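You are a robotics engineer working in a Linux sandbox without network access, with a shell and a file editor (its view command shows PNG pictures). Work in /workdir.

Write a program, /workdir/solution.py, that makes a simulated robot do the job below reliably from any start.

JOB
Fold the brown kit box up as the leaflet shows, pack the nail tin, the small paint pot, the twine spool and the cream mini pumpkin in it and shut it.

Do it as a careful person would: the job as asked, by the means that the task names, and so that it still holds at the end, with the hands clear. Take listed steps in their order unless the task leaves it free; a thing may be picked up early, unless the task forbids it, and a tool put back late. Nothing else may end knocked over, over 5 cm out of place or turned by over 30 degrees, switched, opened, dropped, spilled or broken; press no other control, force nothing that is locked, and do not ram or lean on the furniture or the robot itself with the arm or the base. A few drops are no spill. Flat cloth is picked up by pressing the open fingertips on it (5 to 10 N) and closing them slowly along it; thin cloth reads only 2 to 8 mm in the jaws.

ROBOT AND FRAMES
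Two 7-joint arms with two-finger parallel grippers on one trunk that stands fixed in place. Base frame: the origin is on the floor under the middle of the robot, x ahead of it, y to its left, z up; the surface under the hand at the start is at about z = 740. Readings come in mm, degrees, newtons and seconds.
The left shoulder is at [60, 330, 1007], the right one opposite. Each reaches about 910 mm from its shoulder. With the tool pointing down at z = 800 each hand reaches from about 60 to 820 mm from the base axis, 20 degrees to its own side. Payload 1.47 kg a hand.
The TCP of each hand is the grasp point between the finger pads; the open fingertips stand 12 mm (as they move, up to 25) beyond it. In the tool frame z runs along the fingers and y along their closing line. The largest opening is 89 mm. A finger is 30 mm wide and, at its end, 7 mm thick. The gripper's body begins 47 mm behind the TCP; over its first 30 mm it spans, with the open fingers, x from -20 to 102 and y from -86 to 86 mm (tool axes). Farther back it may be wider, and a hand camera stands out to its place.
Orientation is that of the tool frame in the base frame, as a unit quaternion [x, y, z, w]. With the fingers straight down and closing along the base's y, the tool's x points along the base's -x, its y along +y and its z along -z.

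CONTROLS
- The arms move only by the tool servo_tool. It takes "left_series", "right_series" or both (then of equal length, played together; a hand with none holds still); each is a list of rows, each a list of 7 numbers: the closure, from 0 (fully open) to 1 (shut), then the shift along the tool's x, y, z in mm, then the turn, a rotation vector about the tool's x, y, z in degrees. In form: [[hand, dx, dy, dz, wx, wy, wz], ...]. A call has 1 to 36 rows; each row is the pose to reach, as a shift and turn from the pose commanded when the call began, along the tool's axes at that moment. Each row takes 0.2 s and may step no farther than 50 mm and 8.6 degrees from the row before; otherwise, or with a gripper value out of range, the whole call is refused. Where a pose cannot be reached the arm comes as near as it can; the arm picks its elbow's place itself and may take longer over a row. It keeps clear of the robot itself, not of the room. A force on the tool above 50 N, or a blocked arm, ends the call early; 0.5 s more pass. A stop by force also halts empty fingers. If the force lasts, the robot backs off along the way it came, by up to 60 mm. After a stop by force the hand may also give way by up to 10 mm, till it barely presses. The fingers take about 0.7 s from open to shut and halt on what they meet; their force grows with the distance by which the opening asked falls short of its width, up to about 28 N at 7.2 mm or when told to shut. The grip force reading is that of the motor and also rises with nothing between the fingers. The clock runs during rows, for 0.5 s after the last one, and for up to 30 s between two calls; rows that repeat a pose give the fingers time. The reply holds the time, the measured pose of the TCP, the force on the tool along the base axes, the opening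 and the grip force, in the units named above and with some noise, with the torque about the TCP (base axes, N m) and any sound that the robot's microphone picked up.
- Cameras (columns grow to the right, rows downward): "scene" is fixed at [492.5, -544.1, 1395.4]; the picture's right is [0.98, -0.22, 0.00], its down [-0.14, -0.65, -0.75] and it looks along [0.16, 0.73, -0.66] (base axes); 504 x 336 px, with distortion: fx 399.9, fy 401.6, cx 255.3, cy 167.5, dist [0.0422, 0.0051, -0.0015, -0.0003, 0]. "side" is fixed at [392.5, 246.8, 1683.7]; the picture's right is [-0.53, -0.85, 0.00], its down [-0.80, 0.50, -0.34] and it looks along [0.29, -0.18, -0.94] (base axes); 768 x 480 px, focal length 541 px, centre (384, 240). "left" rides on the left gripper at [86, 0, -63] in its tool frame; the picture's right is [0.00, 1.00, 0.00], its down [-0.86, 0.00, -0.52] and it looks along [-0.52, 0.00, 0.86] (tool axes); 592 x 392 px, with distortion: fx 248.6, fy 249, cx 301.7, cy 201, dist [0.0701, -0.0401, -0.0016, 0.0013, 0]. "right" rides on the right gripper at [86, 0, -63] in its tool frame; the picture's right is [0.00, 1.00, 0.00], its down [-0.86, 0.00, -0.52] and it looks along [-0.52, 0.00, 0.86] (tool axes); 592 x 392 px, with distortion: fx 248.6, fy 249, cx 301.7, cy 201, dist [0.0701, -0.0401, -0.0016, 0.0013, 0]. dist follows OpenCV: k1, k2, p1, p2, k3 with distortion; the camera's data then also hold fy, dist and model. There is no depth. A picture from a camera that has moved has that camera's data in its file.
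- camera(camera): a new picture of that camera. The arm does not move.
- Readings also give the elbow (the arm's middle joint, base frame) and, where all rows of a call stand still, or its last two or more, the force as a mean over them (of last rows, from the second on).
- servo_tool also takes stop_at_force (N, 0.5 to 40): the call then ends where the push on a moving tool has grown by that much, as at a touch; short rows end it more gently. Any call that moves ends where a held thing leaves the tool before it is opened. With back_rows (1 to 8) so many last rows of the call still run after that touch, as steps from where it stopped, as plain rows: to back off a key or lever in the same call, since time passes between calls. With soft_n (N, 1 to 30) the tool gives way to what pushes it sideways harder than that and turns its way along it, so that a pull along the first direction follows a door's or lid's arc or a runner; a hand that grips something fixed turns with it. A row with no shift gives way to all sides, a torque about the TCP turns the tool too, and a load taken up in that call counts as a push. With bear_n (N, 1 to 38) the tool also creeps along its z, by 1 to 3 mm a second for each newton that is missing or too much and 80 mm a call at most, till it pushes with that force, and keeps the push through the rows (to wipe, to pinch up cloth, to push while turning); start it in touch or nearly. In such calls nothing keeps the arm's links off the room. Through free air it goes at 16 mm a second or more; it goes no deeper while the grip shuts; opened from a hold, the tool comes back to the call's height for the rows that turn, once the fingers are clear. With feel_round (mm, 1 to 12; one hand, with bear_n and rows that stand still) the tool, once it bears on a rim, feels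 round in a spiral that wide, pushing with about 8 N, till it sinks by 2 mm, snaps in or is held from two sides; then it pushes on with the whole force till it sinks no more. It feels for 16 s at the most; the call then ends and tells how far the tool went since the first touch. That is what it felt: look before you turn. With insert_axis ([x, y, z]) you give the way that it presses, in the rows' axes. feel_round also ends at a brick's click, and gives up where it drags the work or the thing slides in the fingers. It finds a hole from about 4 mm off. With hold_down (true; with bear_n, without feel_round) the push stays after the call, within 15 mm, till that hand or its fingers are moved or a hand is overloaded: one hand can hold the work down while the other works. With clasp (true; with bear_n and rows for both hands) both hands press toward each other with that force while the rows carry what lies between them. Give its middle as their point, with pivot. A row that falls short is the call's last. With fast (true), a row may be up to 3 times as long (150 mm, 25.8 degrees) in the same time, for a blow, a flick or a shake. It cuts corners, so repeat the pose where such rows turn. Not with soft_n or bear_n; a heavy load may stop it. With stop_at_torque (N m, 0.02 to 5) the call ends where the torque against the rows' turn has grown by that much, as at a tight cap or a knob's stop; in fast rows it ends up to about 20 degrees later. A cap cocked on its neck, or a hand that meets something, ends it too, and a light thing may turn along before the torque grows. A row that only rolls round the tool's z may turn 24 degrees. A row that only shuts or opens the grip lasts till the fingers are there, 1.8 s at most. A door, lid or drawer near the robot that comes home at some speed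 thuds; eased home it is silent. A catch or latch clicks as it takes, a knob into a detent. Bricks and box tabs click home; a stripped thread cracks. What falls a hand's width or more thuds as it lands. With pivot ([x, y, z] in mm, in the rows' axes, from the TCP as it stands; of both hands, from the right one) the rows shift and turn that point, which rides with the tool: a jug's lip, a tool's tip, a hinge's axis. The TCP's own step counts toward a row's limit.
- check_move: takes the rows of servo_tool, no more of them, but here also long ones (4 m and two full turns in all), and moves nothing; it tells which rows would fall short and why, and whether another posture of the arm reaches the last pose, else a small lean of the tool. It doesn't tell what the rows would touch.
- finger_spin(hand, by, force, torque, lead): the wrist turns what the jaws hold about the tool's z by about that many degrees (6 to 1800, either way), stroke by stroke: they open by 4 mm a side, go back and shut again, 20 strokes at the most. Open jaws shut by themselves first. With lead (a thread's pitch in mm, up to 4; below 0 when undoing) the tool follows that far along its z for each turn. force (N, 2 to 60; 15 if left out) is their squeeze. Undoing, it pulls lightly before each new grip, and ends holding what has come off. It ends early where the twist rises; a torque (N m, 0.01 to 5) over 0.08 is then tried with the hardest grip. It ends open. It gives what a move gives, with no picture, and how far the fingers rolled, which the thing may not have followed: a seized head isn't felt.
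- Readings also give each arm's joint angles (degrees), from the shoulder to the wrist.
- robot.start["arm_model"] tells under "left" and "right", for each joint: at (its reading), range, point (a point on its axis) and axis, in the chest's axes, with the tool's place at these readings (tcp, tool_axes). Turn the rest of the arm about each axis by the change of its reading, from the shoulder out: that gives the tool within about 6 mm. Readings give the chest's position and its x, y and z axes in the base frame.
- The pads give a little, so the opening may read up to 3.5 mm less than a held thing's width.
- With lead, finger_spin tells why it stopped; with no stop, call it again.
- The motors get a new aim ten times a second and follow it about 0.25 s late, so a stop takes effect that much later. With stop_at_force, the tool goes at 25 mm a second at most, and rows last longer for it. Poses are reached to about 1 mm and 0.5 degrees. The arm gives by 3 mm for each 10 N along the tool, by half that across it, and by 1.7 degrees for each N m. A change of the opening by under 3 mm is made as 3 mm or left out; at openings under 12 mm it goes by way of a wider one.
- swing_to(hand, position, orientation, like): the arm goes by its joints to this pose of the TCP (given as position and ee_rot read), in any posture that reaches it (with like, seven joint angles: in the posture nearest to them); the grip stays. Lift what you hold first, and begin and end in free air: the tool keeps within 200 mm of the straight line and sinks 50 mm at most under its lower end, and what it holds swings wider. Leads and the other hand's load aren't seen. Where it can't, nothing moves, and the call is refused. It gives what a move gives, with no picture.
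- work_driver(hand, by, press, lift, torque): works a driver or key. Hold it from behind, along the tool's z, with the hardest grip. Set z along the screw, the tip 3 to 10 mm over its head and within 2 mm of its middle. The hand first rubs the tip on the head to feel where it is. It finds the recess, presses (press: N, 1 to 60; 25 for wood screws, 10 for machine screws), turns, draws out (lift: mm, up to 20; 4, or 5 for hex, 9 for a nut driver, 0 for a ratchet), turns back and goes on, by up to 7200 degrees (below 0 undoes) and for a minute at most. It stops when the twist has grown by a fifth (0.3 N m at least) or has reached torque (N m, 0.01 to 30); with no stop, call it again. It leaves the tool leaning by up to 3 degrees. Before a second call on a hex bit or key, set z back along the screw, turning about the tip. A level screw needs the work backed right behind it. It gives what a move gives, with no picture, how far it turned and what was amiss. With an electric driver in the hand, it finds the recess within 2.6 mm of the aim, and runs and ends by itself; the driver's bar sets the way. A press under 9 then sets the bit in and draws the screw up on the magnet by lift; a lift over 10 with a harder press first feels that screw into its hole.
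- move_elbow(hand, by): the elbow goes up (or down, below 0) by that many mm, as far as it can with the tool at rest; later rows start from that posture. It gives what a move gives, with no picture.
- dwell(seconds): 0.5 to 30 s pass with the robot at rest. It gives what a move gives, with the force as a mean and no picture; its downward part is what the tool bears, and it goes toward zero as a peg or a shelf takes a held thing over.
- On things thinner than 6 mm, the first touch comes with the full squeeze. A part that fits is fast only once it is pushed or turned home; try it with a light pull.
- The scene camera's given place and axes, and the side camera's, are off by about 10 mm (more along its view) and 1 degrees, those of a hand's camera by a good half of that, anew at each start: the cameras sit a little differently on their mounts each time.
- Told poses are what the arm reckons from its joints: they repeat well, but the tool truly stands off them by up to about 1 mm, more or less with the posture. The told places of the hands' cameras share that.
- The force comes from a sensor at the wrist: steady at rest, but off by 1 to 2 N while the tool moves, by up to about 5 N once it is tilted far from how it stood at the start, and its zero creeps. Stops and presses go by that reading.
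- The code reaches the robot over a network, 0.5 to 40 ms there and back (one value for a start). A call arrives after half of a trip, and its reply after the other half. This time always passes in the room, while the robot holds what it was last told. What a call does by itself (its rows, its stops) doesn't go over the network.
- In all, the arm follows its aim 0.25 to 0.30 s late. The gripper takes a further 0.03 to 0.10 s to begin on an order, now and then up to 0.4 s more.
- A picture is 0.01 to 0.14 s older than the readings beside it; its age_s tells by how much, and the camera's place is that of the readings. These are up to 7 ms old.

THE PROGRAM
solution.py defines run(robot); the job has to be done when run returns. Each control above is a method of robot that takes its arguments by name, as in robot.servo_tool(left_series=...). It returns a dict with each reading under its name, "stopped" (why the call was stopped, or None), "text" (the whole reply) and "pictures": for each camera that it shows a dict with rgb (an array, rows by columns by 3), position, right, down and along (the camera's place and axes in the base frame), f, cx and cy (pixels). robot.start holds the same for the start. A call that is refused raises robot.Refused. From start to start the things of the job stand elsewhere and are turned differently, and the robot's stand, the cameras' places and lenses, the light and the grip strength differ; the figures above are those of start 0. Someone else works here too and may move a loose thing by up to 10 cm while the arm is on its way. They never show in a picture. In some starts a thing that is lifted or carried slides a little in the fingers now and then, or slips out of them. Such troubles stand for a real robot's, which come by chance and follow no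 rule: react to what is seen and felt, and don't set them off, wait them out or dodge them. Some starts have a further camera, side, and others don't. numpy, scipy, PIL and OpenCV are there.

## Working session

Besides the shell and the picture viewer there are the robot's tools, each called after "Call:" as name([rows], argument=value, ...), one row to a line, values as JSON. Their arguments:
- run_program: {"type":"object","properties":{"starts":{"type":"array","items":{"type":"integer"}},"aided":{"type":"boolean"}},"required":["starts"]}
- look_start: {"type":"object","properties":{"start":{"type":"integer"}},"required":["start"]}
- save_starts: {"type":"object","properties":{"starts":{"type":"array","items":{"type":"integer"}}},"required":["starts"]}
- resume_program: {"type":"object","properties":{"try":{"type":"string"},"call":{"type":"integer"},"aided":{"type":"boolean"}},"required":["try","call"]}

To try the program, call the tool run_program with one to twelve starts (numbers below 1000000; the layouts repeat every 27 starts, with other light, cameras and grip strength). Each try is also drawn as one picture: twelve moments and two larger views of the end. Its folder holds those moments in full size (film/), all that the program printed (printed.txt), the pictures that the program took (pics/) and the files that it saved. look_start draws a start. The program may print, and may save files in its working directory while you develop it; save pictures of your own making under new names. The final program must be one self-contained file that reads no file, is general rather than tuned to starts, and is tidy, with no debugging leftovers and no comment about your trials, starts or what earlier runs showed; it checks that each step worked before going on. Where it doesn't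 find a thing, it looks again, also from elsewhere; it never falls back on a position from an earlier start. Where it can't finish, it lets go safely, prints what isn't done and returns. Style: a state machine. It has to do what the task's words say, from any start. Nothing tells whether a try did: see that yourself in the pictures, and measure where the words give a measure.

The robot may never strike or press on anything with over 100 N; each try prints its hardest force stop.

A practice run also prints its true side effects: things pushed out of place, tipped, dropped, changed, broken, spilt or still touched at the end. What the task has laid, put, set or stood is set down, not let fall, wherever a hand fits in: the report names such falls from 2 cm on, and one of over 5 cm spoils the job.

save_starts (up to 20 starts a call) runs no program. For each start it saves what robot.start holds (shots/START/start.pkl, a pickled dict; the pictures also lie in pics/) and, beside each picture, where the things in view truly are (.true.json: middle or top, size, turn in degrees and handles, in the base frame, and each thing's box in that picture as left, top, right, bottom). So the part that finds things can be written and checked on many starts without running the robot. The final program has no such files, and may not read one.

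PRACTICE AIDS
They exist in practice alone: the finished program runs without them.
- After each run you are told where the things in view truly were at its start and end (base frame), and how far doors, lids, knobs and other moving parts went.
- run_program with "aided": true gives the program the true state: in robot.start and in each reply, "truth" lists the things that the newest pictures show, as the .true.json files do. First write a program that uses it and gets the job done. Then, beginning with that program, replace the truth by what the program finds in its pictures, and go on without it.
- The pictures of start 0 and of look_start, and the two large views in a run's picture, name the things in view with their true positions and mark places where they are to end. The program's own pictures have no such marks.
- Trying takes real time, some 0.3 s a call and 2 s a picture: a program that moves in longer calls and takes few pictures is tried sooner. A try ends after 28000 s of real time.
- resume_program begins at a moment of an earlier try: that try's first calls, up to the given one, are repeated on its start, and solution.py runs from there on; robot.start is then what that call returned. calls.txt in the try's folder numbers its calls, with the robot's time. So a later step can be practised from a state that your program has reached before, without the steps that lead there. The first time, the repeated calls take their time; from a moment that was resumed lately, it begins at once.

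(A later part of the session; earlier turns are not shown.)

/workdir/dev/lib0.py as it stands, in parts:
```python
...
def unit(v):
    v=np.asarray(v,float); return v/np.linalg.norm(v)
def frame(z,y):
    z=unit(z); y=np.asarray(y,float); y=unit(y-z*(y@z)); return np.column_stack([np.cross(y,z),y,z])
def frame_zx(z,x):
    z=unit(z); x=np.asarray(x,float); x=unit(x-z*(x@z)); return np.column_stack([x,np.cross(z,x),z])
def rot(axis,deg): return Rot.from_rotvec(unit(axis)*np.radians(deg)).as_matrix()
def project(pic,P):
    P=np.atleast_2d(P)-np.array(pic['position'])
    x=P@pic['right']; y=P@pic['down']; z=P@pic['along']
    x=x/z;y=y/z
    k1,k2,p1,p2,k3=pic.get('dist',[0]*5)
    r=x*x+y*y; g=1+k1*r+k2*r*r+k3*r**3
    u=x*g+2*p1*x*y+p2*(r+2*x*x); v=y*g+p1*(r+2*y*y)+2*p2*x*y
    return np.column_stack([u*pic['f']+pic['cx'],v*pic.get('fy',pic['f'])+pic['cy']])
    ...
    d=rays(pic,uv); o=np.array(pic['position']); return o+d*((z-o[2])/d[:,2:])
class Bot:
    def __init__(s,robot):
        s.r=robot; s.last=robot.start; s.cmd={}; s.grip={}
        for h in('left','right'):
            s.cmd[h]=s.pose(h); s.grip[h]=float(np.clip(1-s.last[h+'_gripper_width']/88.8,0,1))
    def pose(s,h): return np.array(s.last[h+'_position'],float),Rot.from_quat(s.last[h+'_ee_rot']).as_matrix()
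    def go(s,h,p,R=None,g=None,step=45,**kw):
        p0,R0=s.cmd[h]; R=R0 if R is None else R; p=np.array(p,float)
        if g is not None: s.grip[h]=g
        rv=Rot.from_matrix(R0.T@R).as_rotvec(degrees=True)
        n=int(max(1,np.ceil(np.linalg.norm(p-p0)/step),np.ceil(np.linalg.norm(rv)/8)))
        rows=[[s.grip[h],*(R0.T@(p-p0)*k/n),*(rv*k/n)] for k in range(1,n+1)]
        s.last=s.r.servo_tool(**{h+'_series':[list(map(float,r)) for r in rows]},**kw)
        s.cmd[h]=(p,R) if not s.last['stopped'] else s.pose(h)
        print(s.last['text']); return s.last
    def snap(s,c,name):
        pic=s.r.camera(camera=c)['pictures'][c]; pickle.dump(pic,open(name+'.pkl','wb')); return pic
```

View /workdir/pics/leaf1.png

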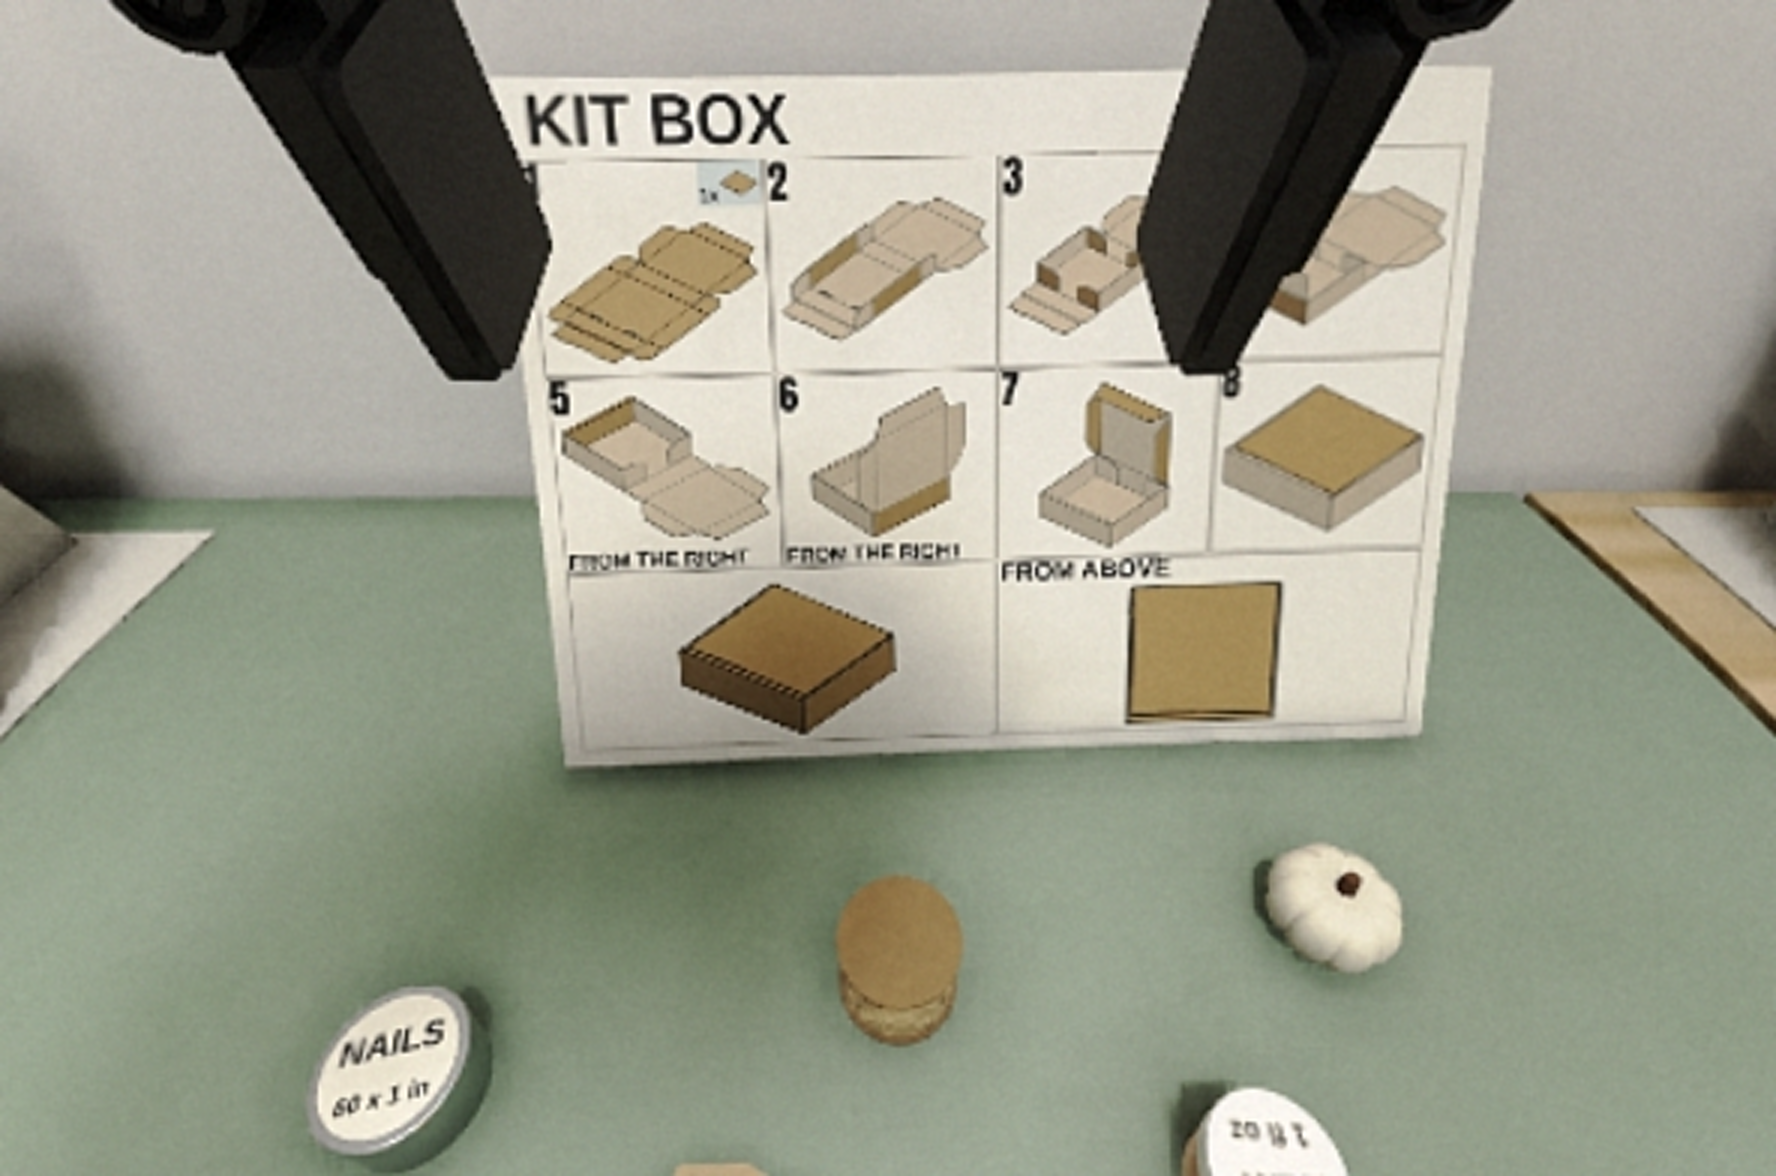

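```bash
cd /workdir; python3 -c "import mujoco" ; python3 -c "import numba"; python3 -c "import matplotlib"; which gcc g++ cc; python3 -V; python3 -c "import cv2,scipy,numpy;print(cv2.__version__,scipy.__version__,numpy.__version__)"
python3 - <<'EOF'
import sys; sys.path.insert(0,'dev')
from lib0 import *
a=np.radians(154); R=np.array([[np.cos(a),-np.sin(a),0],[np.sin(a),np.cos(a),0],[0,0,1]])
S=3
xs=np.arange(-150,150,1/S); ys=np.arange(-200,340,1/S)
X,Y=np.meshgrid(xs,ys,indexing='ij'); P=np.stack([X,Y,0*X],-1).reshape(-1,3)@R.T+[584,162,743]
out=[]
for i in range(2):
    pic=pickle.load(open(f'runs/003_start0/blank{i}.pkl','rb'))
    uv=project(pic,P).reshape(*X.shape,2).astype(np.float32)
    im=cv2.remap(pic['rgb'][...,::-1].copy(),uv[...,0],uv[...,1],cv2.INTER_CUBIC)
    out.append(im)
im=np.hstack([out[0][:,:S*330],out[1][:,S*330:]])
for y in range(-200,340,20): cv2.putText(im,str(y),((y+200)*S,12),0,.4,(255,0,0)); im[14:22,(y+200)*S]=0
for x in range(-140,150,20): cv2.putText(im,str(x),(0,(x+150)*S),0,.4,(255,0,0)); im[(x+150)*S,30:38]=0
cv2.imwrite('pics/blank.png',im)
EOF
```

```text
Python 3.13.15
4.12.0 1.16.1 2.3.5Traceback (most recent call last):
  File "<string>", line 1, in <module>
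    import numba
ModuleNotFoundError: No module named 'numba'
Traceback (most recent call last):
  File "<string>", line 1, in <module>
    import matplotlib
ModuleNotFoundError: No module named 'matplotlib'
which: no gcc in (/usr/local/sbin:/usr/local/bin:/usr/sbin:/usr/bin:/sbin:/bin)
which: no g++ in (/usr/local/sbin:/usr/local/bin:/usr/sbin:/usr/bin:/sbin:/bin)
which: no cc in (/usr/local/sbin:/usr/local/bin:/usr/sbin:/usr/bin:/sbin:/bin)
```

View /workdir/pics/blank.png

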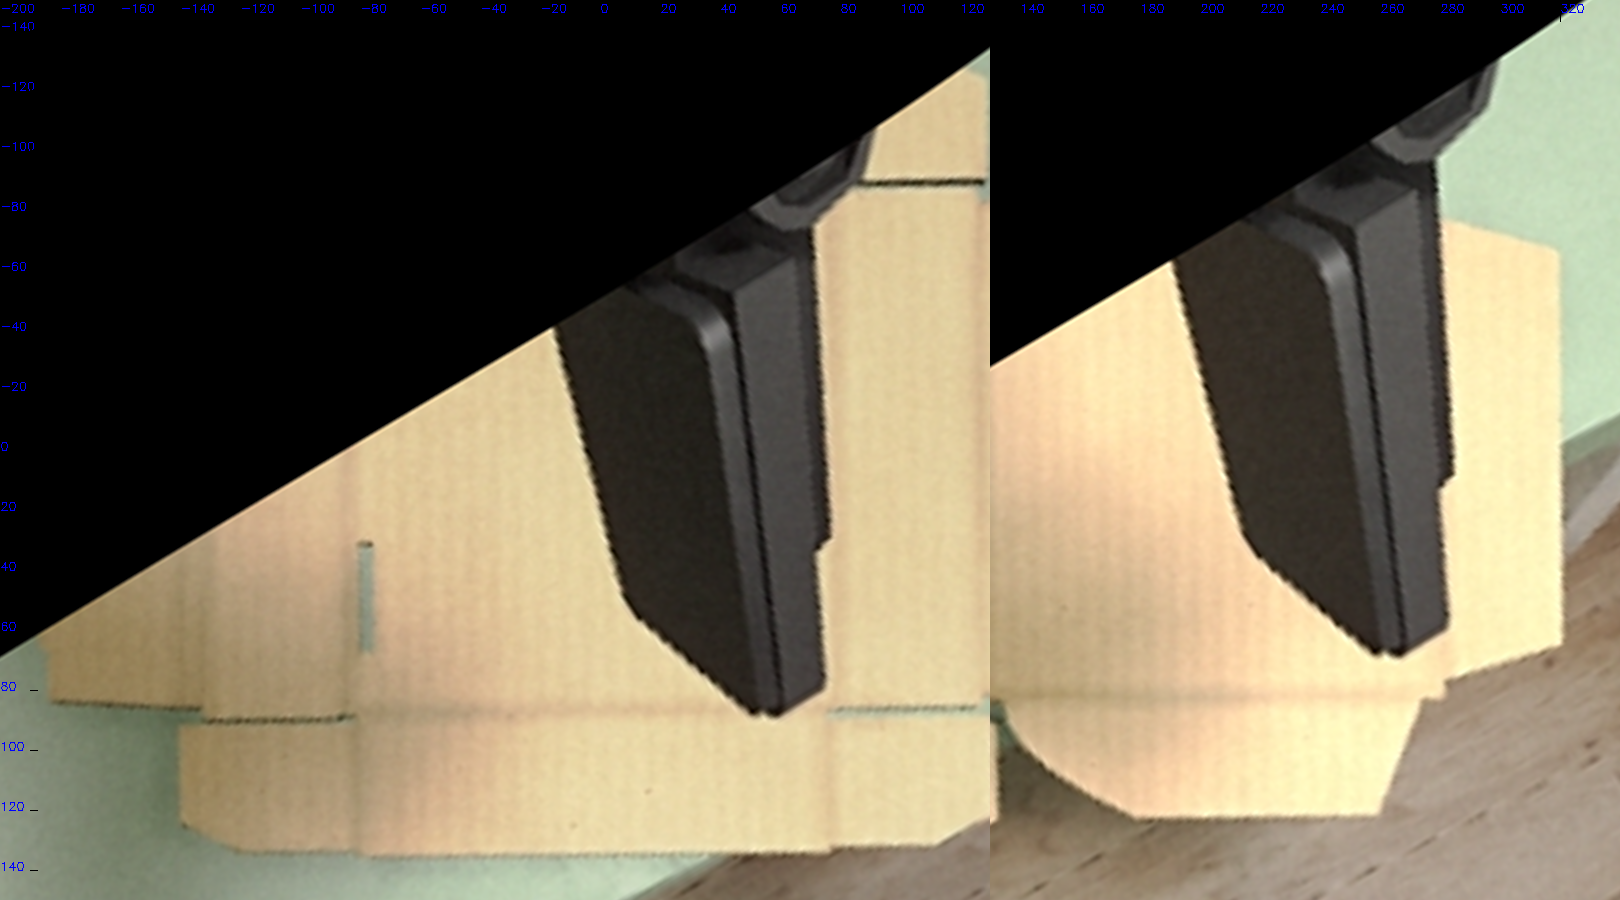

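```bash
cd /workdir; python3 -c "import mujoco; print(mujoco.__version__)"; python3 -m pip list 2>/dev/null | head -40
```

```text
3.10.0
```

```bash
cd /workdir; python3 - <<'EOF'
s=open('dev/lib0.py').read()
s=s[:s.index('class Bot')]
s+='''
HANDS=('left','right')
CAM=np.array([86.,0,-63])
def tip_z(g):
    w=88.9*(1-g); s=(w/2+26.0-35)/55.0
    return 59.1+55*np.sqrt(1-s*s)+61-150
class Bot:
    def __init__(s,robot):
        s.r=robot; s.last=robot.start; s.cmd={}; s.grip={}; s.n=0
        for h in HANDS:
            s.cmd[h]=s.pose(h); s.grip[h]=float(np.clip(1-s.last[h+'_gripper_width']/88.8,0,1))
            if s.grip[h]>.97: s.grip[h]=1.
        s.th={}; s.take(robot.start); s.B=None
    def take(s,rep):
        t=rep.get('truth')
        if t:
            if isinstance(t,dict): t=t.get('things',t)
            for x in t: s.th[x['name'].replace('brown kit box','').strip() or 'box']=dict(x,seen=rep.get('time',s.last['time']))
    def box(s):
        b=s.th['box']; s.B=(np.array([b['centre'][0],b['centre'][1],740.]),rot([0,0,1],b['yaw'])); return s.B
    def W(s,p): return s.B[0]+s.B[1]@np.asarray(p,float)
    def V(s,v): return s.B[1]@np.asarray(v,float)
    def pose(s,h): return np.array(s.last[h+'_position'],float),Rot.from_quat(s.last[h+'_ee_rot']).as_matrix()
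    def tip(s,h):
        p,R=s.pose(h); return s.B[1].T@(p+R[:,2]*tip_z(1-s.last[h+'_gripper_width']/88.9)-s.B[0])
    def force(s,h): return s.B[1].T@np.array(s.last[h+'_force'])
    def log(s,tag,hs=HANDS):
        o=f"{s.n} {s.last['time']:.1f} {tag}"
        for h in hs:
            if s.B is not None: o+=f" | {h[0]} tip{s.tip(h)} F{s.force(h)} w{s.last[h+'_gripper_width']}"
            else: o+=f" | {h[0]} {s.pose(h)[0]}"
        extra=[l for l in s.last['text'].split('\\n') if not l.startswith(('left_','right_','time','chest')) and 'joints allow' not in l]
        print(o,s.last['stopped'] or '',*extra)
    def path(s,paths,step=45,turn=8,tag='',**kw):
        """paths: hand -> list of (p,R,g), of equal length"""
        hs=list(paths); dense={h:[] for h in hs}; prev={h:(*s.cmd[h],s.grip[h]) for h in hs}
        for i in range(len(paths[hs[0]])):
            n=1; cur={}
            for h in hs:
                p,R,g=paths[h][i]; p0,R0,g0=prev[h]
                p=p0 if p is None else np.array(p,float); R=R0 if R is None else R; g=g0 if g is None else g
                rv=Rot.from_matrix(R0.T@R).as_rotvec(); cur[h]=(p,R,g,rv)
                n=int(max(n,np.ceil(np.linalg.norm(p-p0)/step),np.ceil(np.degrees(np.linalg.norm(rv))/turn)))
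            for h in hs:
                p,R,g,rv=cur[h]; p0,R0,g0=prev[h]
                for k in range(1,n+1): dense[h].append((p0+(p-p0)*k/n,R0@Rot.from_rotvec(rv*k/n).as_matrix(),g))
                prev[h]=(p,R,g)
        N=len(dense[hs[0]]); i=0
        while i<N:
            j=i; rows={h:[] for h in hs}
            while j<N and j-i<36:
                new={h:[dense[h][j][2],*(s.cmd[h][1].T@(dense[h][j][0]-s.cmd[h][0])),*Rot.from_matrix(s.cmd[h][1].T@dense[h][j][1]).as_rotvec(degrees=True)] for h in hs}
                if j>i and any(np.linalg.norm(new[h][4:])>150 or np.linalg.norm(np.subtract(new[h][4:],rows[h][-1][4:]))>8.55 for h in hs): break
                for h in hs: rows[h].append([float(v) for v in new[h]])
                j+=1
            s.last=s.r.servo_tool(**{h+'_series':rows[h] for h in hs},**kw); s.n+=1; s.take(s.last)
            bad=s.last['stopped'] or 'out of reach' in s.last['text'] or kw.get('bear_n') or kw.get('soft_n')
            for h in hs:
                s.cmd[h]=s.pose(h) if bad else dense[h][j-1][:2]; s.grip[h]=dense[h][j-1][2]
            i=j
            if bad or i==N: s.log(tag,hs)
            if bad: break
        return s.last
    def go(s,h,p,R=None,g=None,**kw): return s.path({h:[(p,R,g)]},**kw)
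    def tp(s,h,tip,R=None,g=None):
        """box-frame fingertip pose -> waypoint"""
        Rw=s.cmd[h][1] if R is None else s.B[1]@R
        return (s.W(tip)-Rw[:,2]*tip_z(s.grip[h] if g is None else g),Rw,g)
    def tgo(s,h,tip,R=None,g=None,**kw): return s.path({h:[s.tp(h,tip,R,g)]},**kw)
    def swing(s,h,p,R,like=None):
        kw={} if like is None else dict(like=list(map(float,like)))
        s.last=s.r.swing_to(hand=h,position=list(map(float,p)),orientation=list(map(float,Rot.from_matrix(R).as_quat())),**kw); s.n+=1
        s.cmd[h]=s.pose(h); s.log('swing '+str(np.array(s.last[h+'_joint angles'])),[h])
    def snap(s,c,name=None):
        rep=s.r.camera(camera=c); s.n+=1; s.take(rep); pic=rep['pictures'][c]
        if name: pickle.dump(dict(pic,state={k:v for k,v in s.last.items() if k!='pictures'},truth=rep.get('truth')),open(name+'.pkl','wb'))
        s.seen=rep
        return pic
    def angles(s,*cams):
        for c in cams or ('side',): s.snap(c)
        t=max(x['seen'] for x in s.th.values())
        print('   ',s.th['box']['centre'],s.th['box']['yaw'],s.th['box'].get('tilt'),{n:x['now'] for n,x in s.th.items() if 'now' in x and x['seen']>t-.3 and abs(x['now'])>0.4})
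'''
open('dev/lib0.py','w').write(s)
EOF
cat dev/lib0.py > solution.py; cat >> solution.py <<'EOF'
def run(robot):
    b=Bot(robot); print(type(robot.start['truth'])); b.box()
    print(robot.start['left_joint angles'],robot.start['right_joint angles'])
    b.go('left',[400,450,1050],g=1)
    R=frame([0,0,-1],[0,1,0])@rot([0,1,0],15)
    b.go('right',b.W([0,60,330])-R@CAM,R,0); b.snap('right','blank0')
    for i,c in enumerate([[0,-120,200],[0,60,200],[0,230,200]]):
        b.go('right',b.W(c)-R@CAM+[-30,0,0],R,0); b.snap('right',f'blank{i+1}')
    # look at the left gripper with the right camera
    T=np.array([[0,1,0],[-.8565,0,-.516],[-.516,0,.8565]]).T
    look=unit([0,1,-.35]); down=unit(np.cross(look,[1,0,0])); right=np.cross(down,look)
    if down[2]<0: down=-down; right=-right
    R=np.column_stack([right,down,look])@T.T
    b.go('right',np.array([500,-100,1000])-R@CAM,R,0)
    D=frame([0,0,-1],[0,1,0])
    k=0
    for yaw in (0,-45,-90):
        for g in (1,0):
            b.go('left',[500,110,900],rot([0,0,1],yaw)@D,g); b.go('left',None); b.snap('right',f'grip{k}'); k+=1
    b.snap('scene','sc')
EOF
```

```text
(no output)
```

Call:
run_program(starts=[4], aided=true)

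```text
start 4: the program ran to its end; ended at 28 s after 29 calls; force stops 0; side effects: none; picture: runs/004_start4/film.png
truly, at the start (base frame, mm): brown kit box middle [588.0, 112.0, 741.0], turned 175.0 degrees; nail tin middle [755.0, 387.0, 753.0], turned -47.0 degrees; brown kit box inside top [588.0, 110.0, 743.0], turned 175.0 degrees; small paint pot middle [804.0, 223.0, 757.0], turned -28.0 degrees; twine spool middle [806.0, 101.0, 757.0], turned -81.0 degrees; cream mini pumpkin middle [781.0, -18.0, 758.0], turned 113.0 degrees; brown kit box right front ear middle [486.0, 228.0, 741.0], turned to -0.0 degrees (shut 90.0, open 0.0); brown kit box right lid wing middle [471.0, -89.0, 741.0], turned to 0.0 degrees (shut 90.0, open 0.0); brown kit box lid middle [571.0, -94.0, 741.0], turned to 0.0 degrees (shut 90.0, open 0.0); brown kit box right back ear middle [469.0, 16.0, 741.0], turned to 0.0 degrees (shut 90.0, open 0.0); brown kit box lid flap middle [564.0, -189.0, 741.0], turned to 0.0 degrees (shut 90.0, open 0.0); brown kit box back wall middle [579.0, 7.0, 741.0], turned to -0.0 degrees (shut 90.0, open 0.0); brown kit box right side middle [478.0, 121.0, 741.0], turned to 0.0 degrees (shut 90.0, open 0.0); brown kit box wall top middle [599.0, 245.0, 741.0], turned to -0.0 degrees (shut 90.0, open 0.0); brown kit box inner wall middle [601.0, 272.0, 741.0], turned to 0.0 degrees (shut 90.0, open 0.0); brown kit box front wall middle [596.0, 218.0, 741.0], turned to -0.0 degrees (shut 90.0, open 0.0)
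truly, at the end (base frame, mm): brown kit box middle [588.0, 112.0, 741.0], turned 175.0 degrees; nail tin middle [755.0, 387.0, 753.0], turned -47.0 degrees; brown kit box inside top [588.0, 110.0, 743.0], turned 175.0 degrees; small paint pot middle [804.0, 223.0, 757.0], turned -28.0 degrees; twine spool middle [806.0, 101.0, 757.0], turned -81.0 degrees; cream mini pumpkin middle [781.0, -18.0, 758.0], turned 113.0 degrees; brown kit box right side middle [478.0, 121.0, 741.0], turned to 0.0 degrees (shut 90.0, open 0.0); brown kit box right back ear middle [469.0, 16.0, 741.0], turned to 0.0 degrees (shut 90.0, open 0.0); brown kit box right front ear middle [486.0, 228.0, 741.0], turned to -0.0 degrees (shut 90.0, open 0.0); brown kit box back wall middle [579.0, 7.0, 741.0], turned to -0.0 degrees (shut 90.0, open 0.0); brown kit box front wall middle [596.0, 218.0, 741.0], turned to -0.0 degrees (shut 90.0, open 0.0); brown kit box wall top middle [599.0, 245.0, 741.0], turned to -0.0 degrees (shut 90.0, open 0.0); brown kit box right lid wing middle [471.0, -89.0, 741.0], turned to 0.0 degrees (shut 90.0, open 0.0); brown kit box lid middle [571.0, -94.0, 741.0], turned to 0.0 degrees (shut 90.0, open 0.0); brown kit box inner wall middle [601.0, 272.0, 741.0], turned to 0.0 degrees (shut 90.0, open 0.0); brown kit box left side middle [698.0, 103.0, 741.0], turned to 0.0 degrees (shut 90.0, open 0.0)
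truly, parts that move: brown kit box right front ear turns from 90 (shut) to 0 (open) degrees: -0 at the start, -0 to -0 on the way, -0 at the end; brown kit box right lid wing turns from 90 (shut) to 0 (open) degrees: 0 at the start, 0 to 0 on the way, 0 at the end; brown kit box lid turns from 90 (shut) to 0 (open) degrees: 0 at the start, 0 to 0 on the way, 0 at the end; brown kit box right back ear turns from 90 (shut) to 0 (open) degrees: 0 at the start, 0 to 0 on the way, 0 at the end; brown kit box lid flap turns from 90 (shut) to 0 (open) degrees: 0 at the start, 0 to 0 on the way, 0 at the end; brown kit box back wall turns from 90 (shut) to 0 (open) degrees: -0 at the start, -0 to -0 on the way, -0 at the end; brown kit box right side turns from 90 (shut) to 0 (open) degrees: 0 at the start, 0 to 0 on the way, 0 at the end; brown kit box wall top turns from 90 (shut) to 0 (open) degrees: -0 at the start, -0 to -0 on the way, -0 at the end
<class 'list'>
[57.0, -31.7, -38.7, 130.3, -19.7, 76.3, -152.3] [13.2, 3.5, 16.6, 101.2, -1.0, 75.4, -150.0]
1 2.2  | l tip[ 216.2 -319.8  285.8] F[0.2 0.1 0.2] w0.0 
2 4.0  | r tip[-18.2 103.7 250.2] F[-0.1 -0.1  0. ] w88.8  right hand out of reach, approached as far as the arm can: row 4 (row 4: the arm is stretched; short by 26.0 mm and 2.0 degrees)
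4 4.8  | r tip[-17.8  99.4 247.7] F[-0.1 -0.   0. ] w88.8  right hand out of reach, approached as far as the arm can: row 1 (row 1: the arm is stretched; short by 40.0 mm and 1.0 degrees)
6 6.0  | r tip[-22.2  85.  199.4] F[-0.2  0.2  0.4] w88.8  right hand out of reach, approached as far as the arm can: row 2 (row 2: the arm is stretched; short by 25.0 mm and 1.0 degrees)
8 8.3  | r tip[-33.  226.4 104.9] F[-0.1 -0.3  0.2] w88.8 
10 12.0  | r tip[ 53.4 132.3 222.8] F[-0.1  0.1 -0.2] w88.8  right hand out of reach, approached as far as the arm can: row 11 (row 11: joint 7 at its end (1 is at the shoulder); short by 15.0 mm and 7.0 degrees)
11 15.1  | l tip[ 87.6   9.5 135.4] F[ 0.1  0.1 -0.1] w0.0 
12 15.9  | l tip[ 87.5   9.6 135.6] F[-0.   0.1  0.2] w0.0 
14 17.5  | l tip[ 87.6   9.6 147.8] F[-0.   0.2  0.1] w88.8 
15 18.2  | l tip[ 87.6   9.7 147.8] F[0.1 0.2 0. ] w88.8 
17 20.5  | l tip[ 86.9   9.2 136.2] F[ 0.1 -0.3  0. ] w0.0 
18 21.3  | l tip[ 87.1   9.7 135.9] F[0.2 0.1 0.1] w0.0 
20 22.7  | l tip[ 87.2   9.5 148.1] F[ 0.3 -0.1  0. ] w88.8 
21 23.4  | l tip[ 87.2   9.7 148.1] F[ 0.3 -0.1  0.2] w88.8 
23 25.0  | l tip[ 87.2   9.6 135.9] F[ 0.3  0.5 -0.2] w0.0  left hand out of reach, approached as far as the arm can: row 4 (row 4: joint 7 at its end (1 is at the shoulder); short by 0.0 mm and 5.0 degrees)
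24 25.8  | l tip[ 87.4   9.7 135.9] F[0.3 0.2 0. ] w0.0 
26 27.1  | l tip[ 87.8   9.9 148. ] F[ 0.3  0.1 -0.1] w88.8  left hand out of reach, approached as far as the arm can: row 1 (row 1: joint 7 at its end (1 is at the shoulder); short by 0.0 mm and 6.0 degrees)
27 27.9  | l tip[ 87.8   9.9 148.1] F[ 0.3  0.1 -0.1] w88.8
```

```bash
cd /workdir; python3 - <<'EOF'
import sys; sys.path.insert(0,'dev')
from lib0 import *
ims=[pickle.load(open(f'runs/004_start4/grip{i}.pkl','rb'))['rgb'][...,::-1] for i in range(6)]
im=np.vstack([np.hstack(ims[0::2]),np.hstack(ims[1::2])])
cv2.imwrite('pics/grip.png',im)
ims=[pickle.load(open(f'runs/004_start4/blank{i}.pkl','rb'))['rgb'][...,::-1] for i in range(4)]
cv2.imwrite('pics/bl.png',np.vstack([np.hstack(ims[:2]),np.hstack(ims[2:])]))
EOF
```

```text
(no output)
```

View /workdir/pics/grip.png

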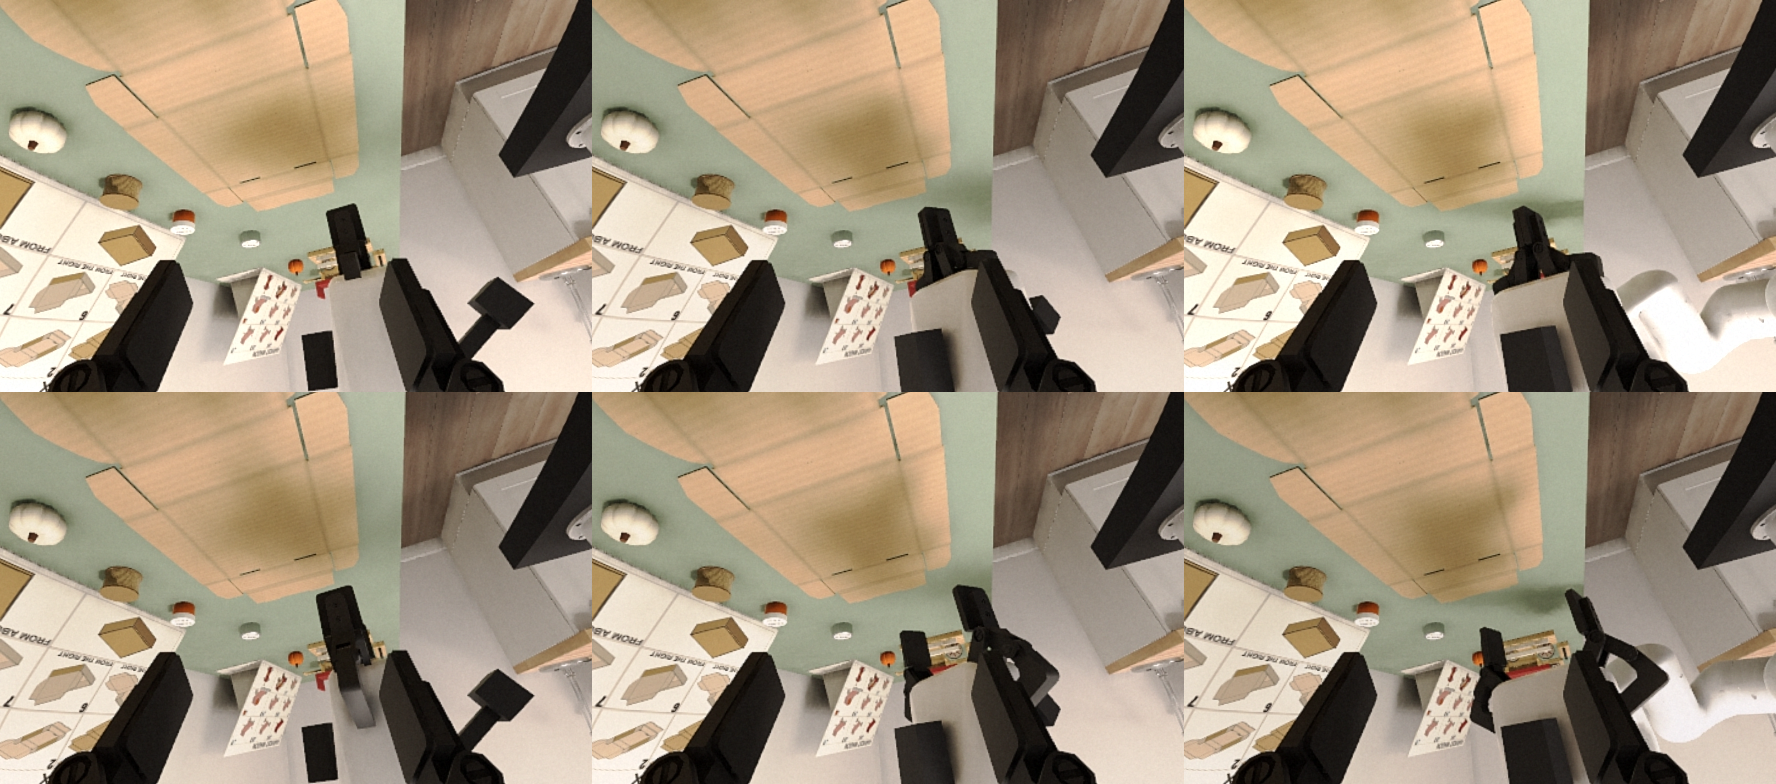

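View /workdir/pics/bl.png

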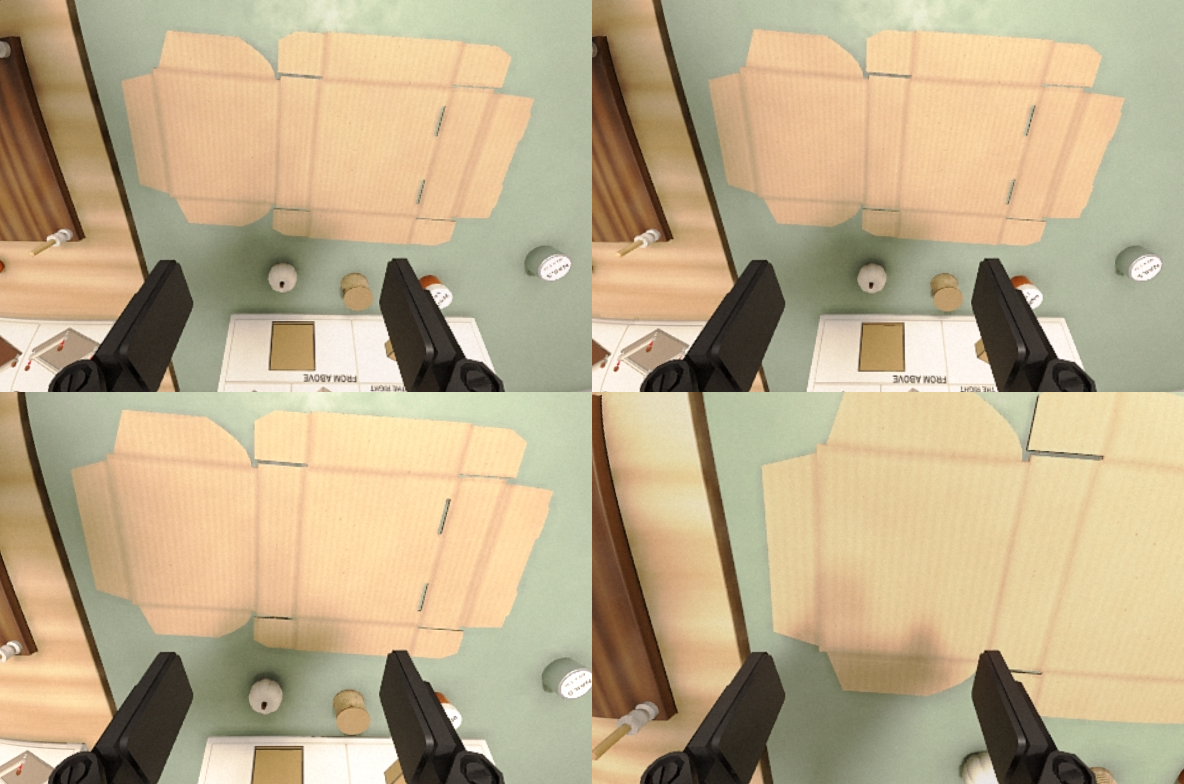

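```bash
cd /workdir; python3 - <<'EOF'
import sys; sys.path.insert(0,'dev')
from lib0 import *
R=rot([0,0,1],175.4)
S=3
xs=np.arange(-150,150,1/S); ys=np.arange(-200,340,1/S)
X,Y=np.meshgrid(xs,ys,indexing='ij'); P=np.stack([X,Y,0*X],-1).reshape(-1,3)@R.T+[588,112,743]
pic=pickle.load(open(f'runs/004_start4/blank2.pkl','rb'))
uv=project(pic,P).reshape(*X.shape,2).astype(np.float32)
im=cv2.remap(pic['rgb'][...,::-1].copy(),uv[...,0],uv[...,1],cv2.INTER_CUBIC)
for y in range(-200,340,20): cv2.putText(im,str(y),((y+200)*S,12),0,.4,(255,0,0)); im[14:22,(y+200)*S]=0
for x in range(-140,150,20): cv2.putText(im,str(x),(0,(x+150)*S),0,.4,(255,0,0)); im[(x+150)*S,30:38]=0
cv2.imwrite('pics/blank.png',im)
EOF
```

```text
(no output)
```

View /workdir/pics/blank.png

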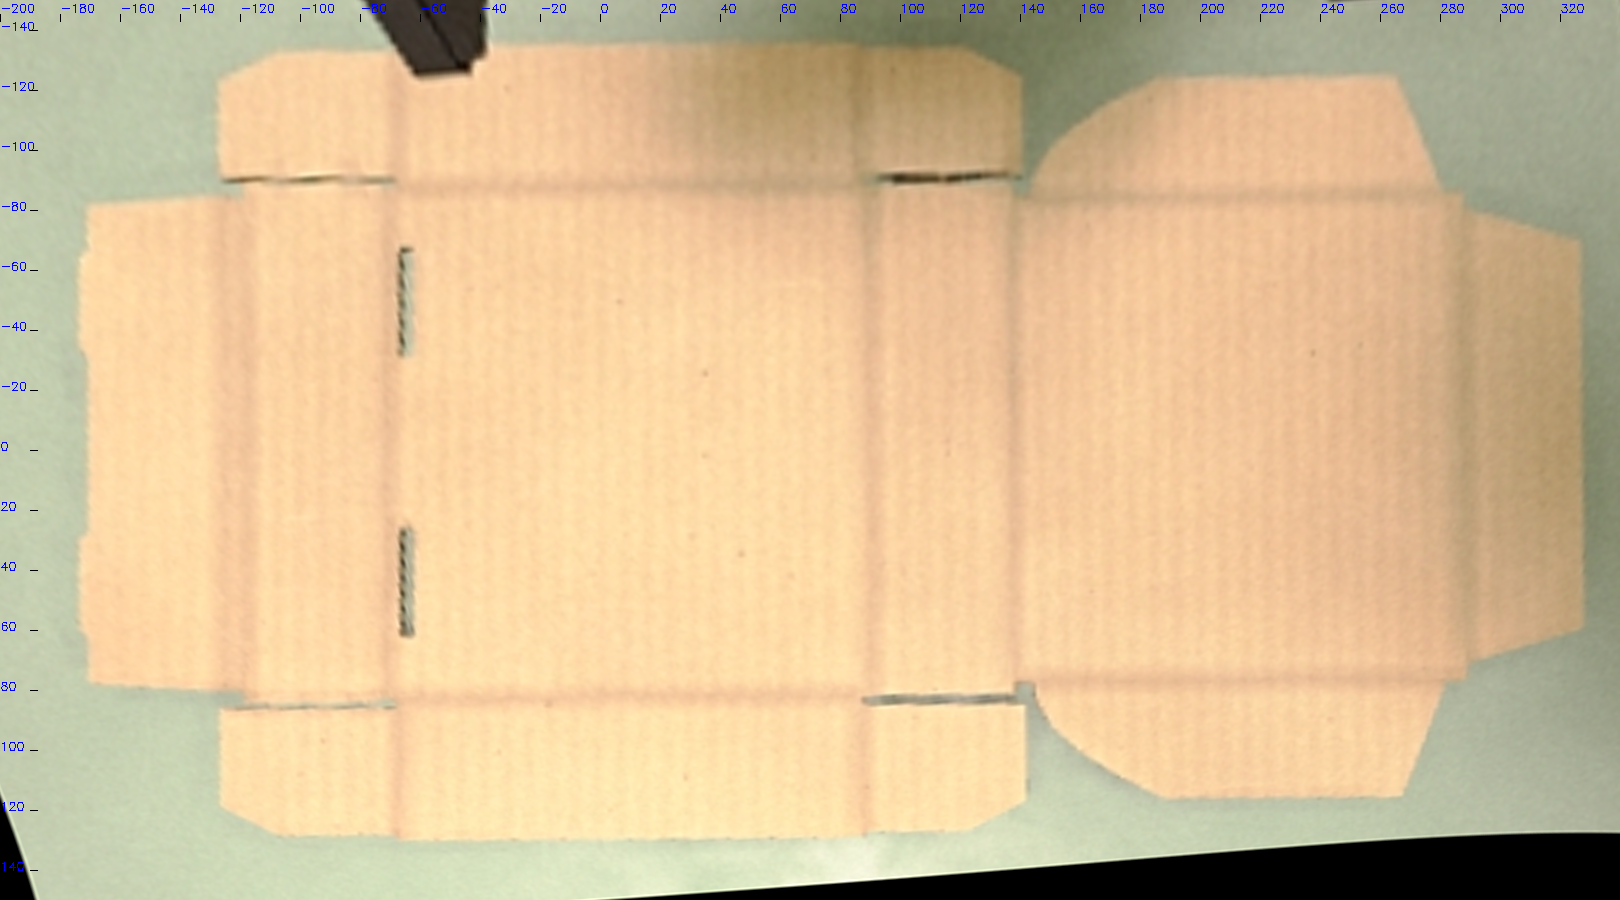

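```bash
cd /workdir; cat dev/lib0.py > solution.py; cat >> solution.py <<'EOF'
def run(robot):
    b=Bot(robot); b.box()
    # tool frames in box axes; box +x is toward the robot, +y to the right
    Rh=frame_zx([0,-.45,-1],[.3,1,0])
    Rl=frame_zx([0,.25,-1],[1,0,0])
    b.path({'right':[b.tp('right',[-20,60,120],Rh,1)],'left':[b.tp('left',[150,-45,120],Rl,1)]})
    print(b.last['left_joint angles'],b.last['right_joint angles'])
    b.path({'right':[b.tp('right',[-20,60,20])],'left':[b.tp('left',[160,-45,15])]})
    b.tgo('right',[-20,60,-5],stop_at_force=6,tag='touch')
    b.path({'right':[(None,None,None)]*4},bear_n=15,hold_down=True,tag='hold')
    b.tgo('left',[160,-45,-5],stop_at_force=3,tag='touch')
    z=b.tip('left')[2]
    for dz in (0,.5,1,1.5):
        b.tgo('left',[160,-45,z+dz],tag='up')
        if b.force('left')[2]<0.6: break
    z+=dz
    b.tgo('left',[145,-45,z],stop_at_force=3,tag='edge')
    x=b.tip('left')[0]
    b.angles()
    for a in (3,6,10,15,20,30,45):
        t=np.radians(a); b.tgo('left',[x-48.5*(1-np.cos(t)),-45,z+48.5*np.sin(t)*(1 if a<20 else .9)],tag=f'a{a}'); b.angles()
    for xx in (125,112,103):
        b.tgo('left',[xx,-45,z+30],tag='push'); b.angles()
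    for xx in (103,90,80,65):
        b.tgo('left',[xx,-45,z+30],tag='push'); b.angles()
        b.tgo('left',[150,-45,z+30],tag='back'); b.angles()
    robot.dwell(seconds=10); b.angles()
    robot.dwell(seconds=30); b.angles()
EOF
```

```text
(no output)
```

Call:
run_program(starts=[15], aided=true)

```text
start 15: the program ran to its end; ended at 69 s after 48 calls; force stops 0; side effects: kit box is still touched; picture: runs/005_start15/film.png
truly, at the start (base frame, mm): brown kit box middle [544.0, 51.0, 741.0], turned 169.0 degrees; nail tin middle [733.0, 9.0, 753.0], turned -32.0 degrees; brown kit box inside top [544.0, 50.0, 743.0], turned 169.0 degrees; small paint pot middle [772.0, 210.0, 757.0], turned -19.0 degrees; twine spool middle [787.0, 92.0, 757.0], turned 103.0 degrees; cream mini pumpkin middle [818.0, -106.0, 758.0], turned 15.0 degrees; brown kit box right front ear middle [455.0, 177.0, 741.0], turned to -0.0 degrees (shut 90.0, open 0.0); brown kit box right lid wing middle [407.0, -136.0, 741.0], turned to 0.0 degrees (shut 90.0, open 0.0); brown kit box inner wall middle [574.0, 209.0, 741.0], turned to 0.0 degrees (shut 90.0, open 0.0); brown kit box lid middle [506.0, -151.0, 741.0], turned to 0.0 degrees (shut 90.0, open 0.0); brown kit box wall top middle [569.0, 182.0, 741.0], turned to -0.0 degrees (shut 90.0, open 0.0); brown kit box front wall middle [564.0, 155.0, 741.0], turned to -0.0 degrees (shut 90.0, open 0.0); brown kit box right back ear middle [416.0, -32.0, 741.0], turned to 0.0 degrees (shut 90.0, open 0.0); brown kit box back wall middle [525.0, -53.0, 741.0], turned to -0.0 degrees (shut 90.0, open 0.0); brown kit box lid flap middle [488.0, -246.0, 741.0], turned to 0.0 degrees (shut 90.0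, open 0.0); brown kit box right side middle [435.0, 72.0, 741.0], turned to 0.0 degrees (shut 90.0, open 0.0)
truly, at the end (base frame, mm): brown kit box middle [547.0, 58.0, 741.0], turned 169.0 degrees; nail tin middle [733.0, 9.0, 753.0], turned -32.0 degrees; brown kit box inside top [547.0, 56.0, 743.0], turned 169.0 degrees; small paint pot middle [772.0, 210.0, 757.0], turned -19.0 degrees; twine spool middle [787.0, 92.0, 757.0], turned 103.0 degrees; cream mini pumpkin middle [818.0, -106.0, 758.0], turned 15.0 degrees; brown kit box back wall middle [528.0, -46.0, 741.0], turned to 0.0 degrees (shut 90.0, open 0.0); brown kit box right side middle [438.0, 78.0, 742.0], turned to 0.0 degrees (shut 90.0, open 0.0); brown kit box right front ear middle [458.0, 184.0, 742.0], turned to -0.0 degrees (shut 90.0, open 0.0); brown kit box left back ear middle [637.0, -66.0, 742.0], turned to 0.0 degrees (shut 90.0, open 0.0); brown kit box left side middle [656.0, 37.0, 742.0], turned to 0.0 degrees (shut 90.0, open 0.0); brown kit box right back ear middle [419.0, -25.0, 742.0], turned to 0.0 degrees (shut 90.0, open 0.0); brown kit box lid middle [509.0, -145.0, 742.0], turned to -0.0 degrees (shut 90.0, open 0.0); brown kit box left lid wing middle [608.0, -166.0, 742.0], turned to 0.0 degrees (shut 90.0, open 0.0); brown kit box front wall middle [567.0, 162.0, 742.0], turned to -0.0 degrees (shut 90.0, open 0.0); brown kit box wall top middle [572.0, 189.0, 742.0], turned to 0.0 degrees (shut 90.0, open 0.0)
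truly, parts that move: brown kit box right front ear turns from 90 (shut) to 0 (open) degrees: -0 at the start, -0 to -0 on the way, -0 at the end; brown kit box right lid wing turns from 90 (shut) to 0 (open) degrees: 0 at the start, 0 to 0 on the way, 0 at the end; brown kit box inner wall turns from 90 (shut) to 0 (open) degrees: 0 at the start, 0 to 0 on the way, -0 at the end; brown kit box lid turns from 90 (shut) to 0 (open) degrees: 0 at the start, 0 to 0 on the way, -0 at the end; brown kit box wall top turns from 90 (shut) to 0 (open) degrees: -0 at the start, -0 to -0 on the way, 0 at the end; brown kit box front wall turns from 90 (shut) to 0 (open) degrees: -0 at the start, -0 to -0 on the way, -0 at the end; brown kit box right back ear turns from 90 (shut) to 0 (open) degrees: 0 at the start, 0 to 0 on the way, 0 at the end; brown kit box back wall turns from 90 (shut) to 0 (open) degrees: -0 at the start, -0 to -0 on the way, 0 at the end
 as the tool got stopped in row 1 (left hand): the force on the tool changed by as much as was asked; the commanded pose now lies on the row's line, as far along as the tool got
6 10.5 up | l tip[159.5 -45.7   0.4] F[ 0.3 -0.  -0.1] w0.0 
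7 11.7 edge | l tip[151.6 -45.6   0.3] F[-0.   0.2 -0.3] w0.0 stopped in row 1 (left hand): the force on the tool changed by as much as was asked; the commanded pose now lies on the row's line, as far along as the tool got stopped in row 1 (left hand): the force on the tool changed by as much as was asked; the commanded pose now lies on the row's line, as far along as the tool got
    [547.0, 55.0, 741.0] 169.0 0 {}
9 12.5 a3 | l tip[151.7 -45.7   2.7] F[0.1 0.1 0.1] w0.0 
    [547.0, 55.0, 741.0] 169.0 0 {}
11 13.3 a6 | l tip[151.1 -45.1   5.4] F[0.  0.  0.1] w0.0 
    [547.0, 55.0, 741.0] 169.0 0 {}
13 14.1 a10 | l tip[150.5 -45.    9. ] F[0.2 0.1 0.1] w0.0 
    [547.0, 56.0, 741.0] 169.0 0 {}
15 14.8 a15 | l tip[149.3 -45.6  13.2] F[ 0.5 -0.1 -0.4] w0.0 
    [547.0, 56.0, 741.0] 169.0 0 {}
17 15.6 a20 | l tip[148.8 -45.2  15.2] F[ 0.2  0.  -0.2] w0.0 
    [547.0, 56.0, 741.0] 169.0 0 {}
19 16.4 a30 | l tip[144.3 -45.3  22.8] F[0.  0.3 0. ] w0.0 
    [547.0, 56.0, 741.0] 169.0 0 {}
21 17.2 a45 | l tip[137.5 -45.1  31. ] F[ 0.4 -0.   0. ] w0.0 
    [547.0, 56.0, 741.0] 169.0 0 {}
23 18.0 push | l tip[124.5 -44.3  30.4] F[0.1 0.2 0.1] w0.0 
    [547.0, 56.0, 741.0] 169.0 0 {}
25 18.8 push | l tip[111.6 -44.8  30.1] F[-0.1  0.2 -0.1] w0.0 
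    [547.0, 56.0, 741.0] 169.0 0 {}
27 19.6 push | l tip[103.  -44.7  30.1] F[ 0.1 -0.1  0.1] w0.0 
    [547.0, 56.0, 741.0] 169.0 0 {}
29 20.4 push | l tip[102.9 -45.   30.1] F[ 0.3  0.1 -0.1] w0.0 
    [547.0, 56.0, 741.0] 169.0 0 {}
31 21.4 back | l tip[149.6 -45.3  30.2] F[-0.3  0.3  0.2] w0.0 
    [547.0, 56.0, 741.0] 169.0 0 {}
33 22.3 push | l tip[ 89.9 -44.2  30. ] F[0.1 0.5 0.3] w0.0 
    [547.0, 56.0, 741.0] 169.0 0 {}
35 23.3 back | l tip[150.  -45.2  30.3] F[-0.1  0.5  0.2] w0.0 
    [547.0, 56.0, 741.0] 169.0 0 {}
37 24.6 push | l tip[ 79.1 -44.8  30.3] F[0.3 0.1 0. ] w0.0 
    [547.0, 56.0, 741.0] 169.0 0 {}
39 25.6 back | l tip[149.7 -45.4  30.8] F[-0.  -0.5 -0.3] w0.0 
    [547.0, 56.0, 741.0] 169.0 0 {}
41 26.5 push | l tip[ 64.6 -45.1  30.5] F[ 0.  -0.2  0. ] w0.0 
    [547.0, 56.0, 741.0] 169.0 0 {}
43 27.5 back | l tip[150.3 -45.1  30.7] F[ 0.3  0.4 -0.1] w0.0 
    [547.0, 56.0, 741.0] 169.0 0 {}
    [547.0, 57.0, 741.0] 169.0 0 {}
    [547.0, 58.0, 741.0] 169.0 0 {}
```

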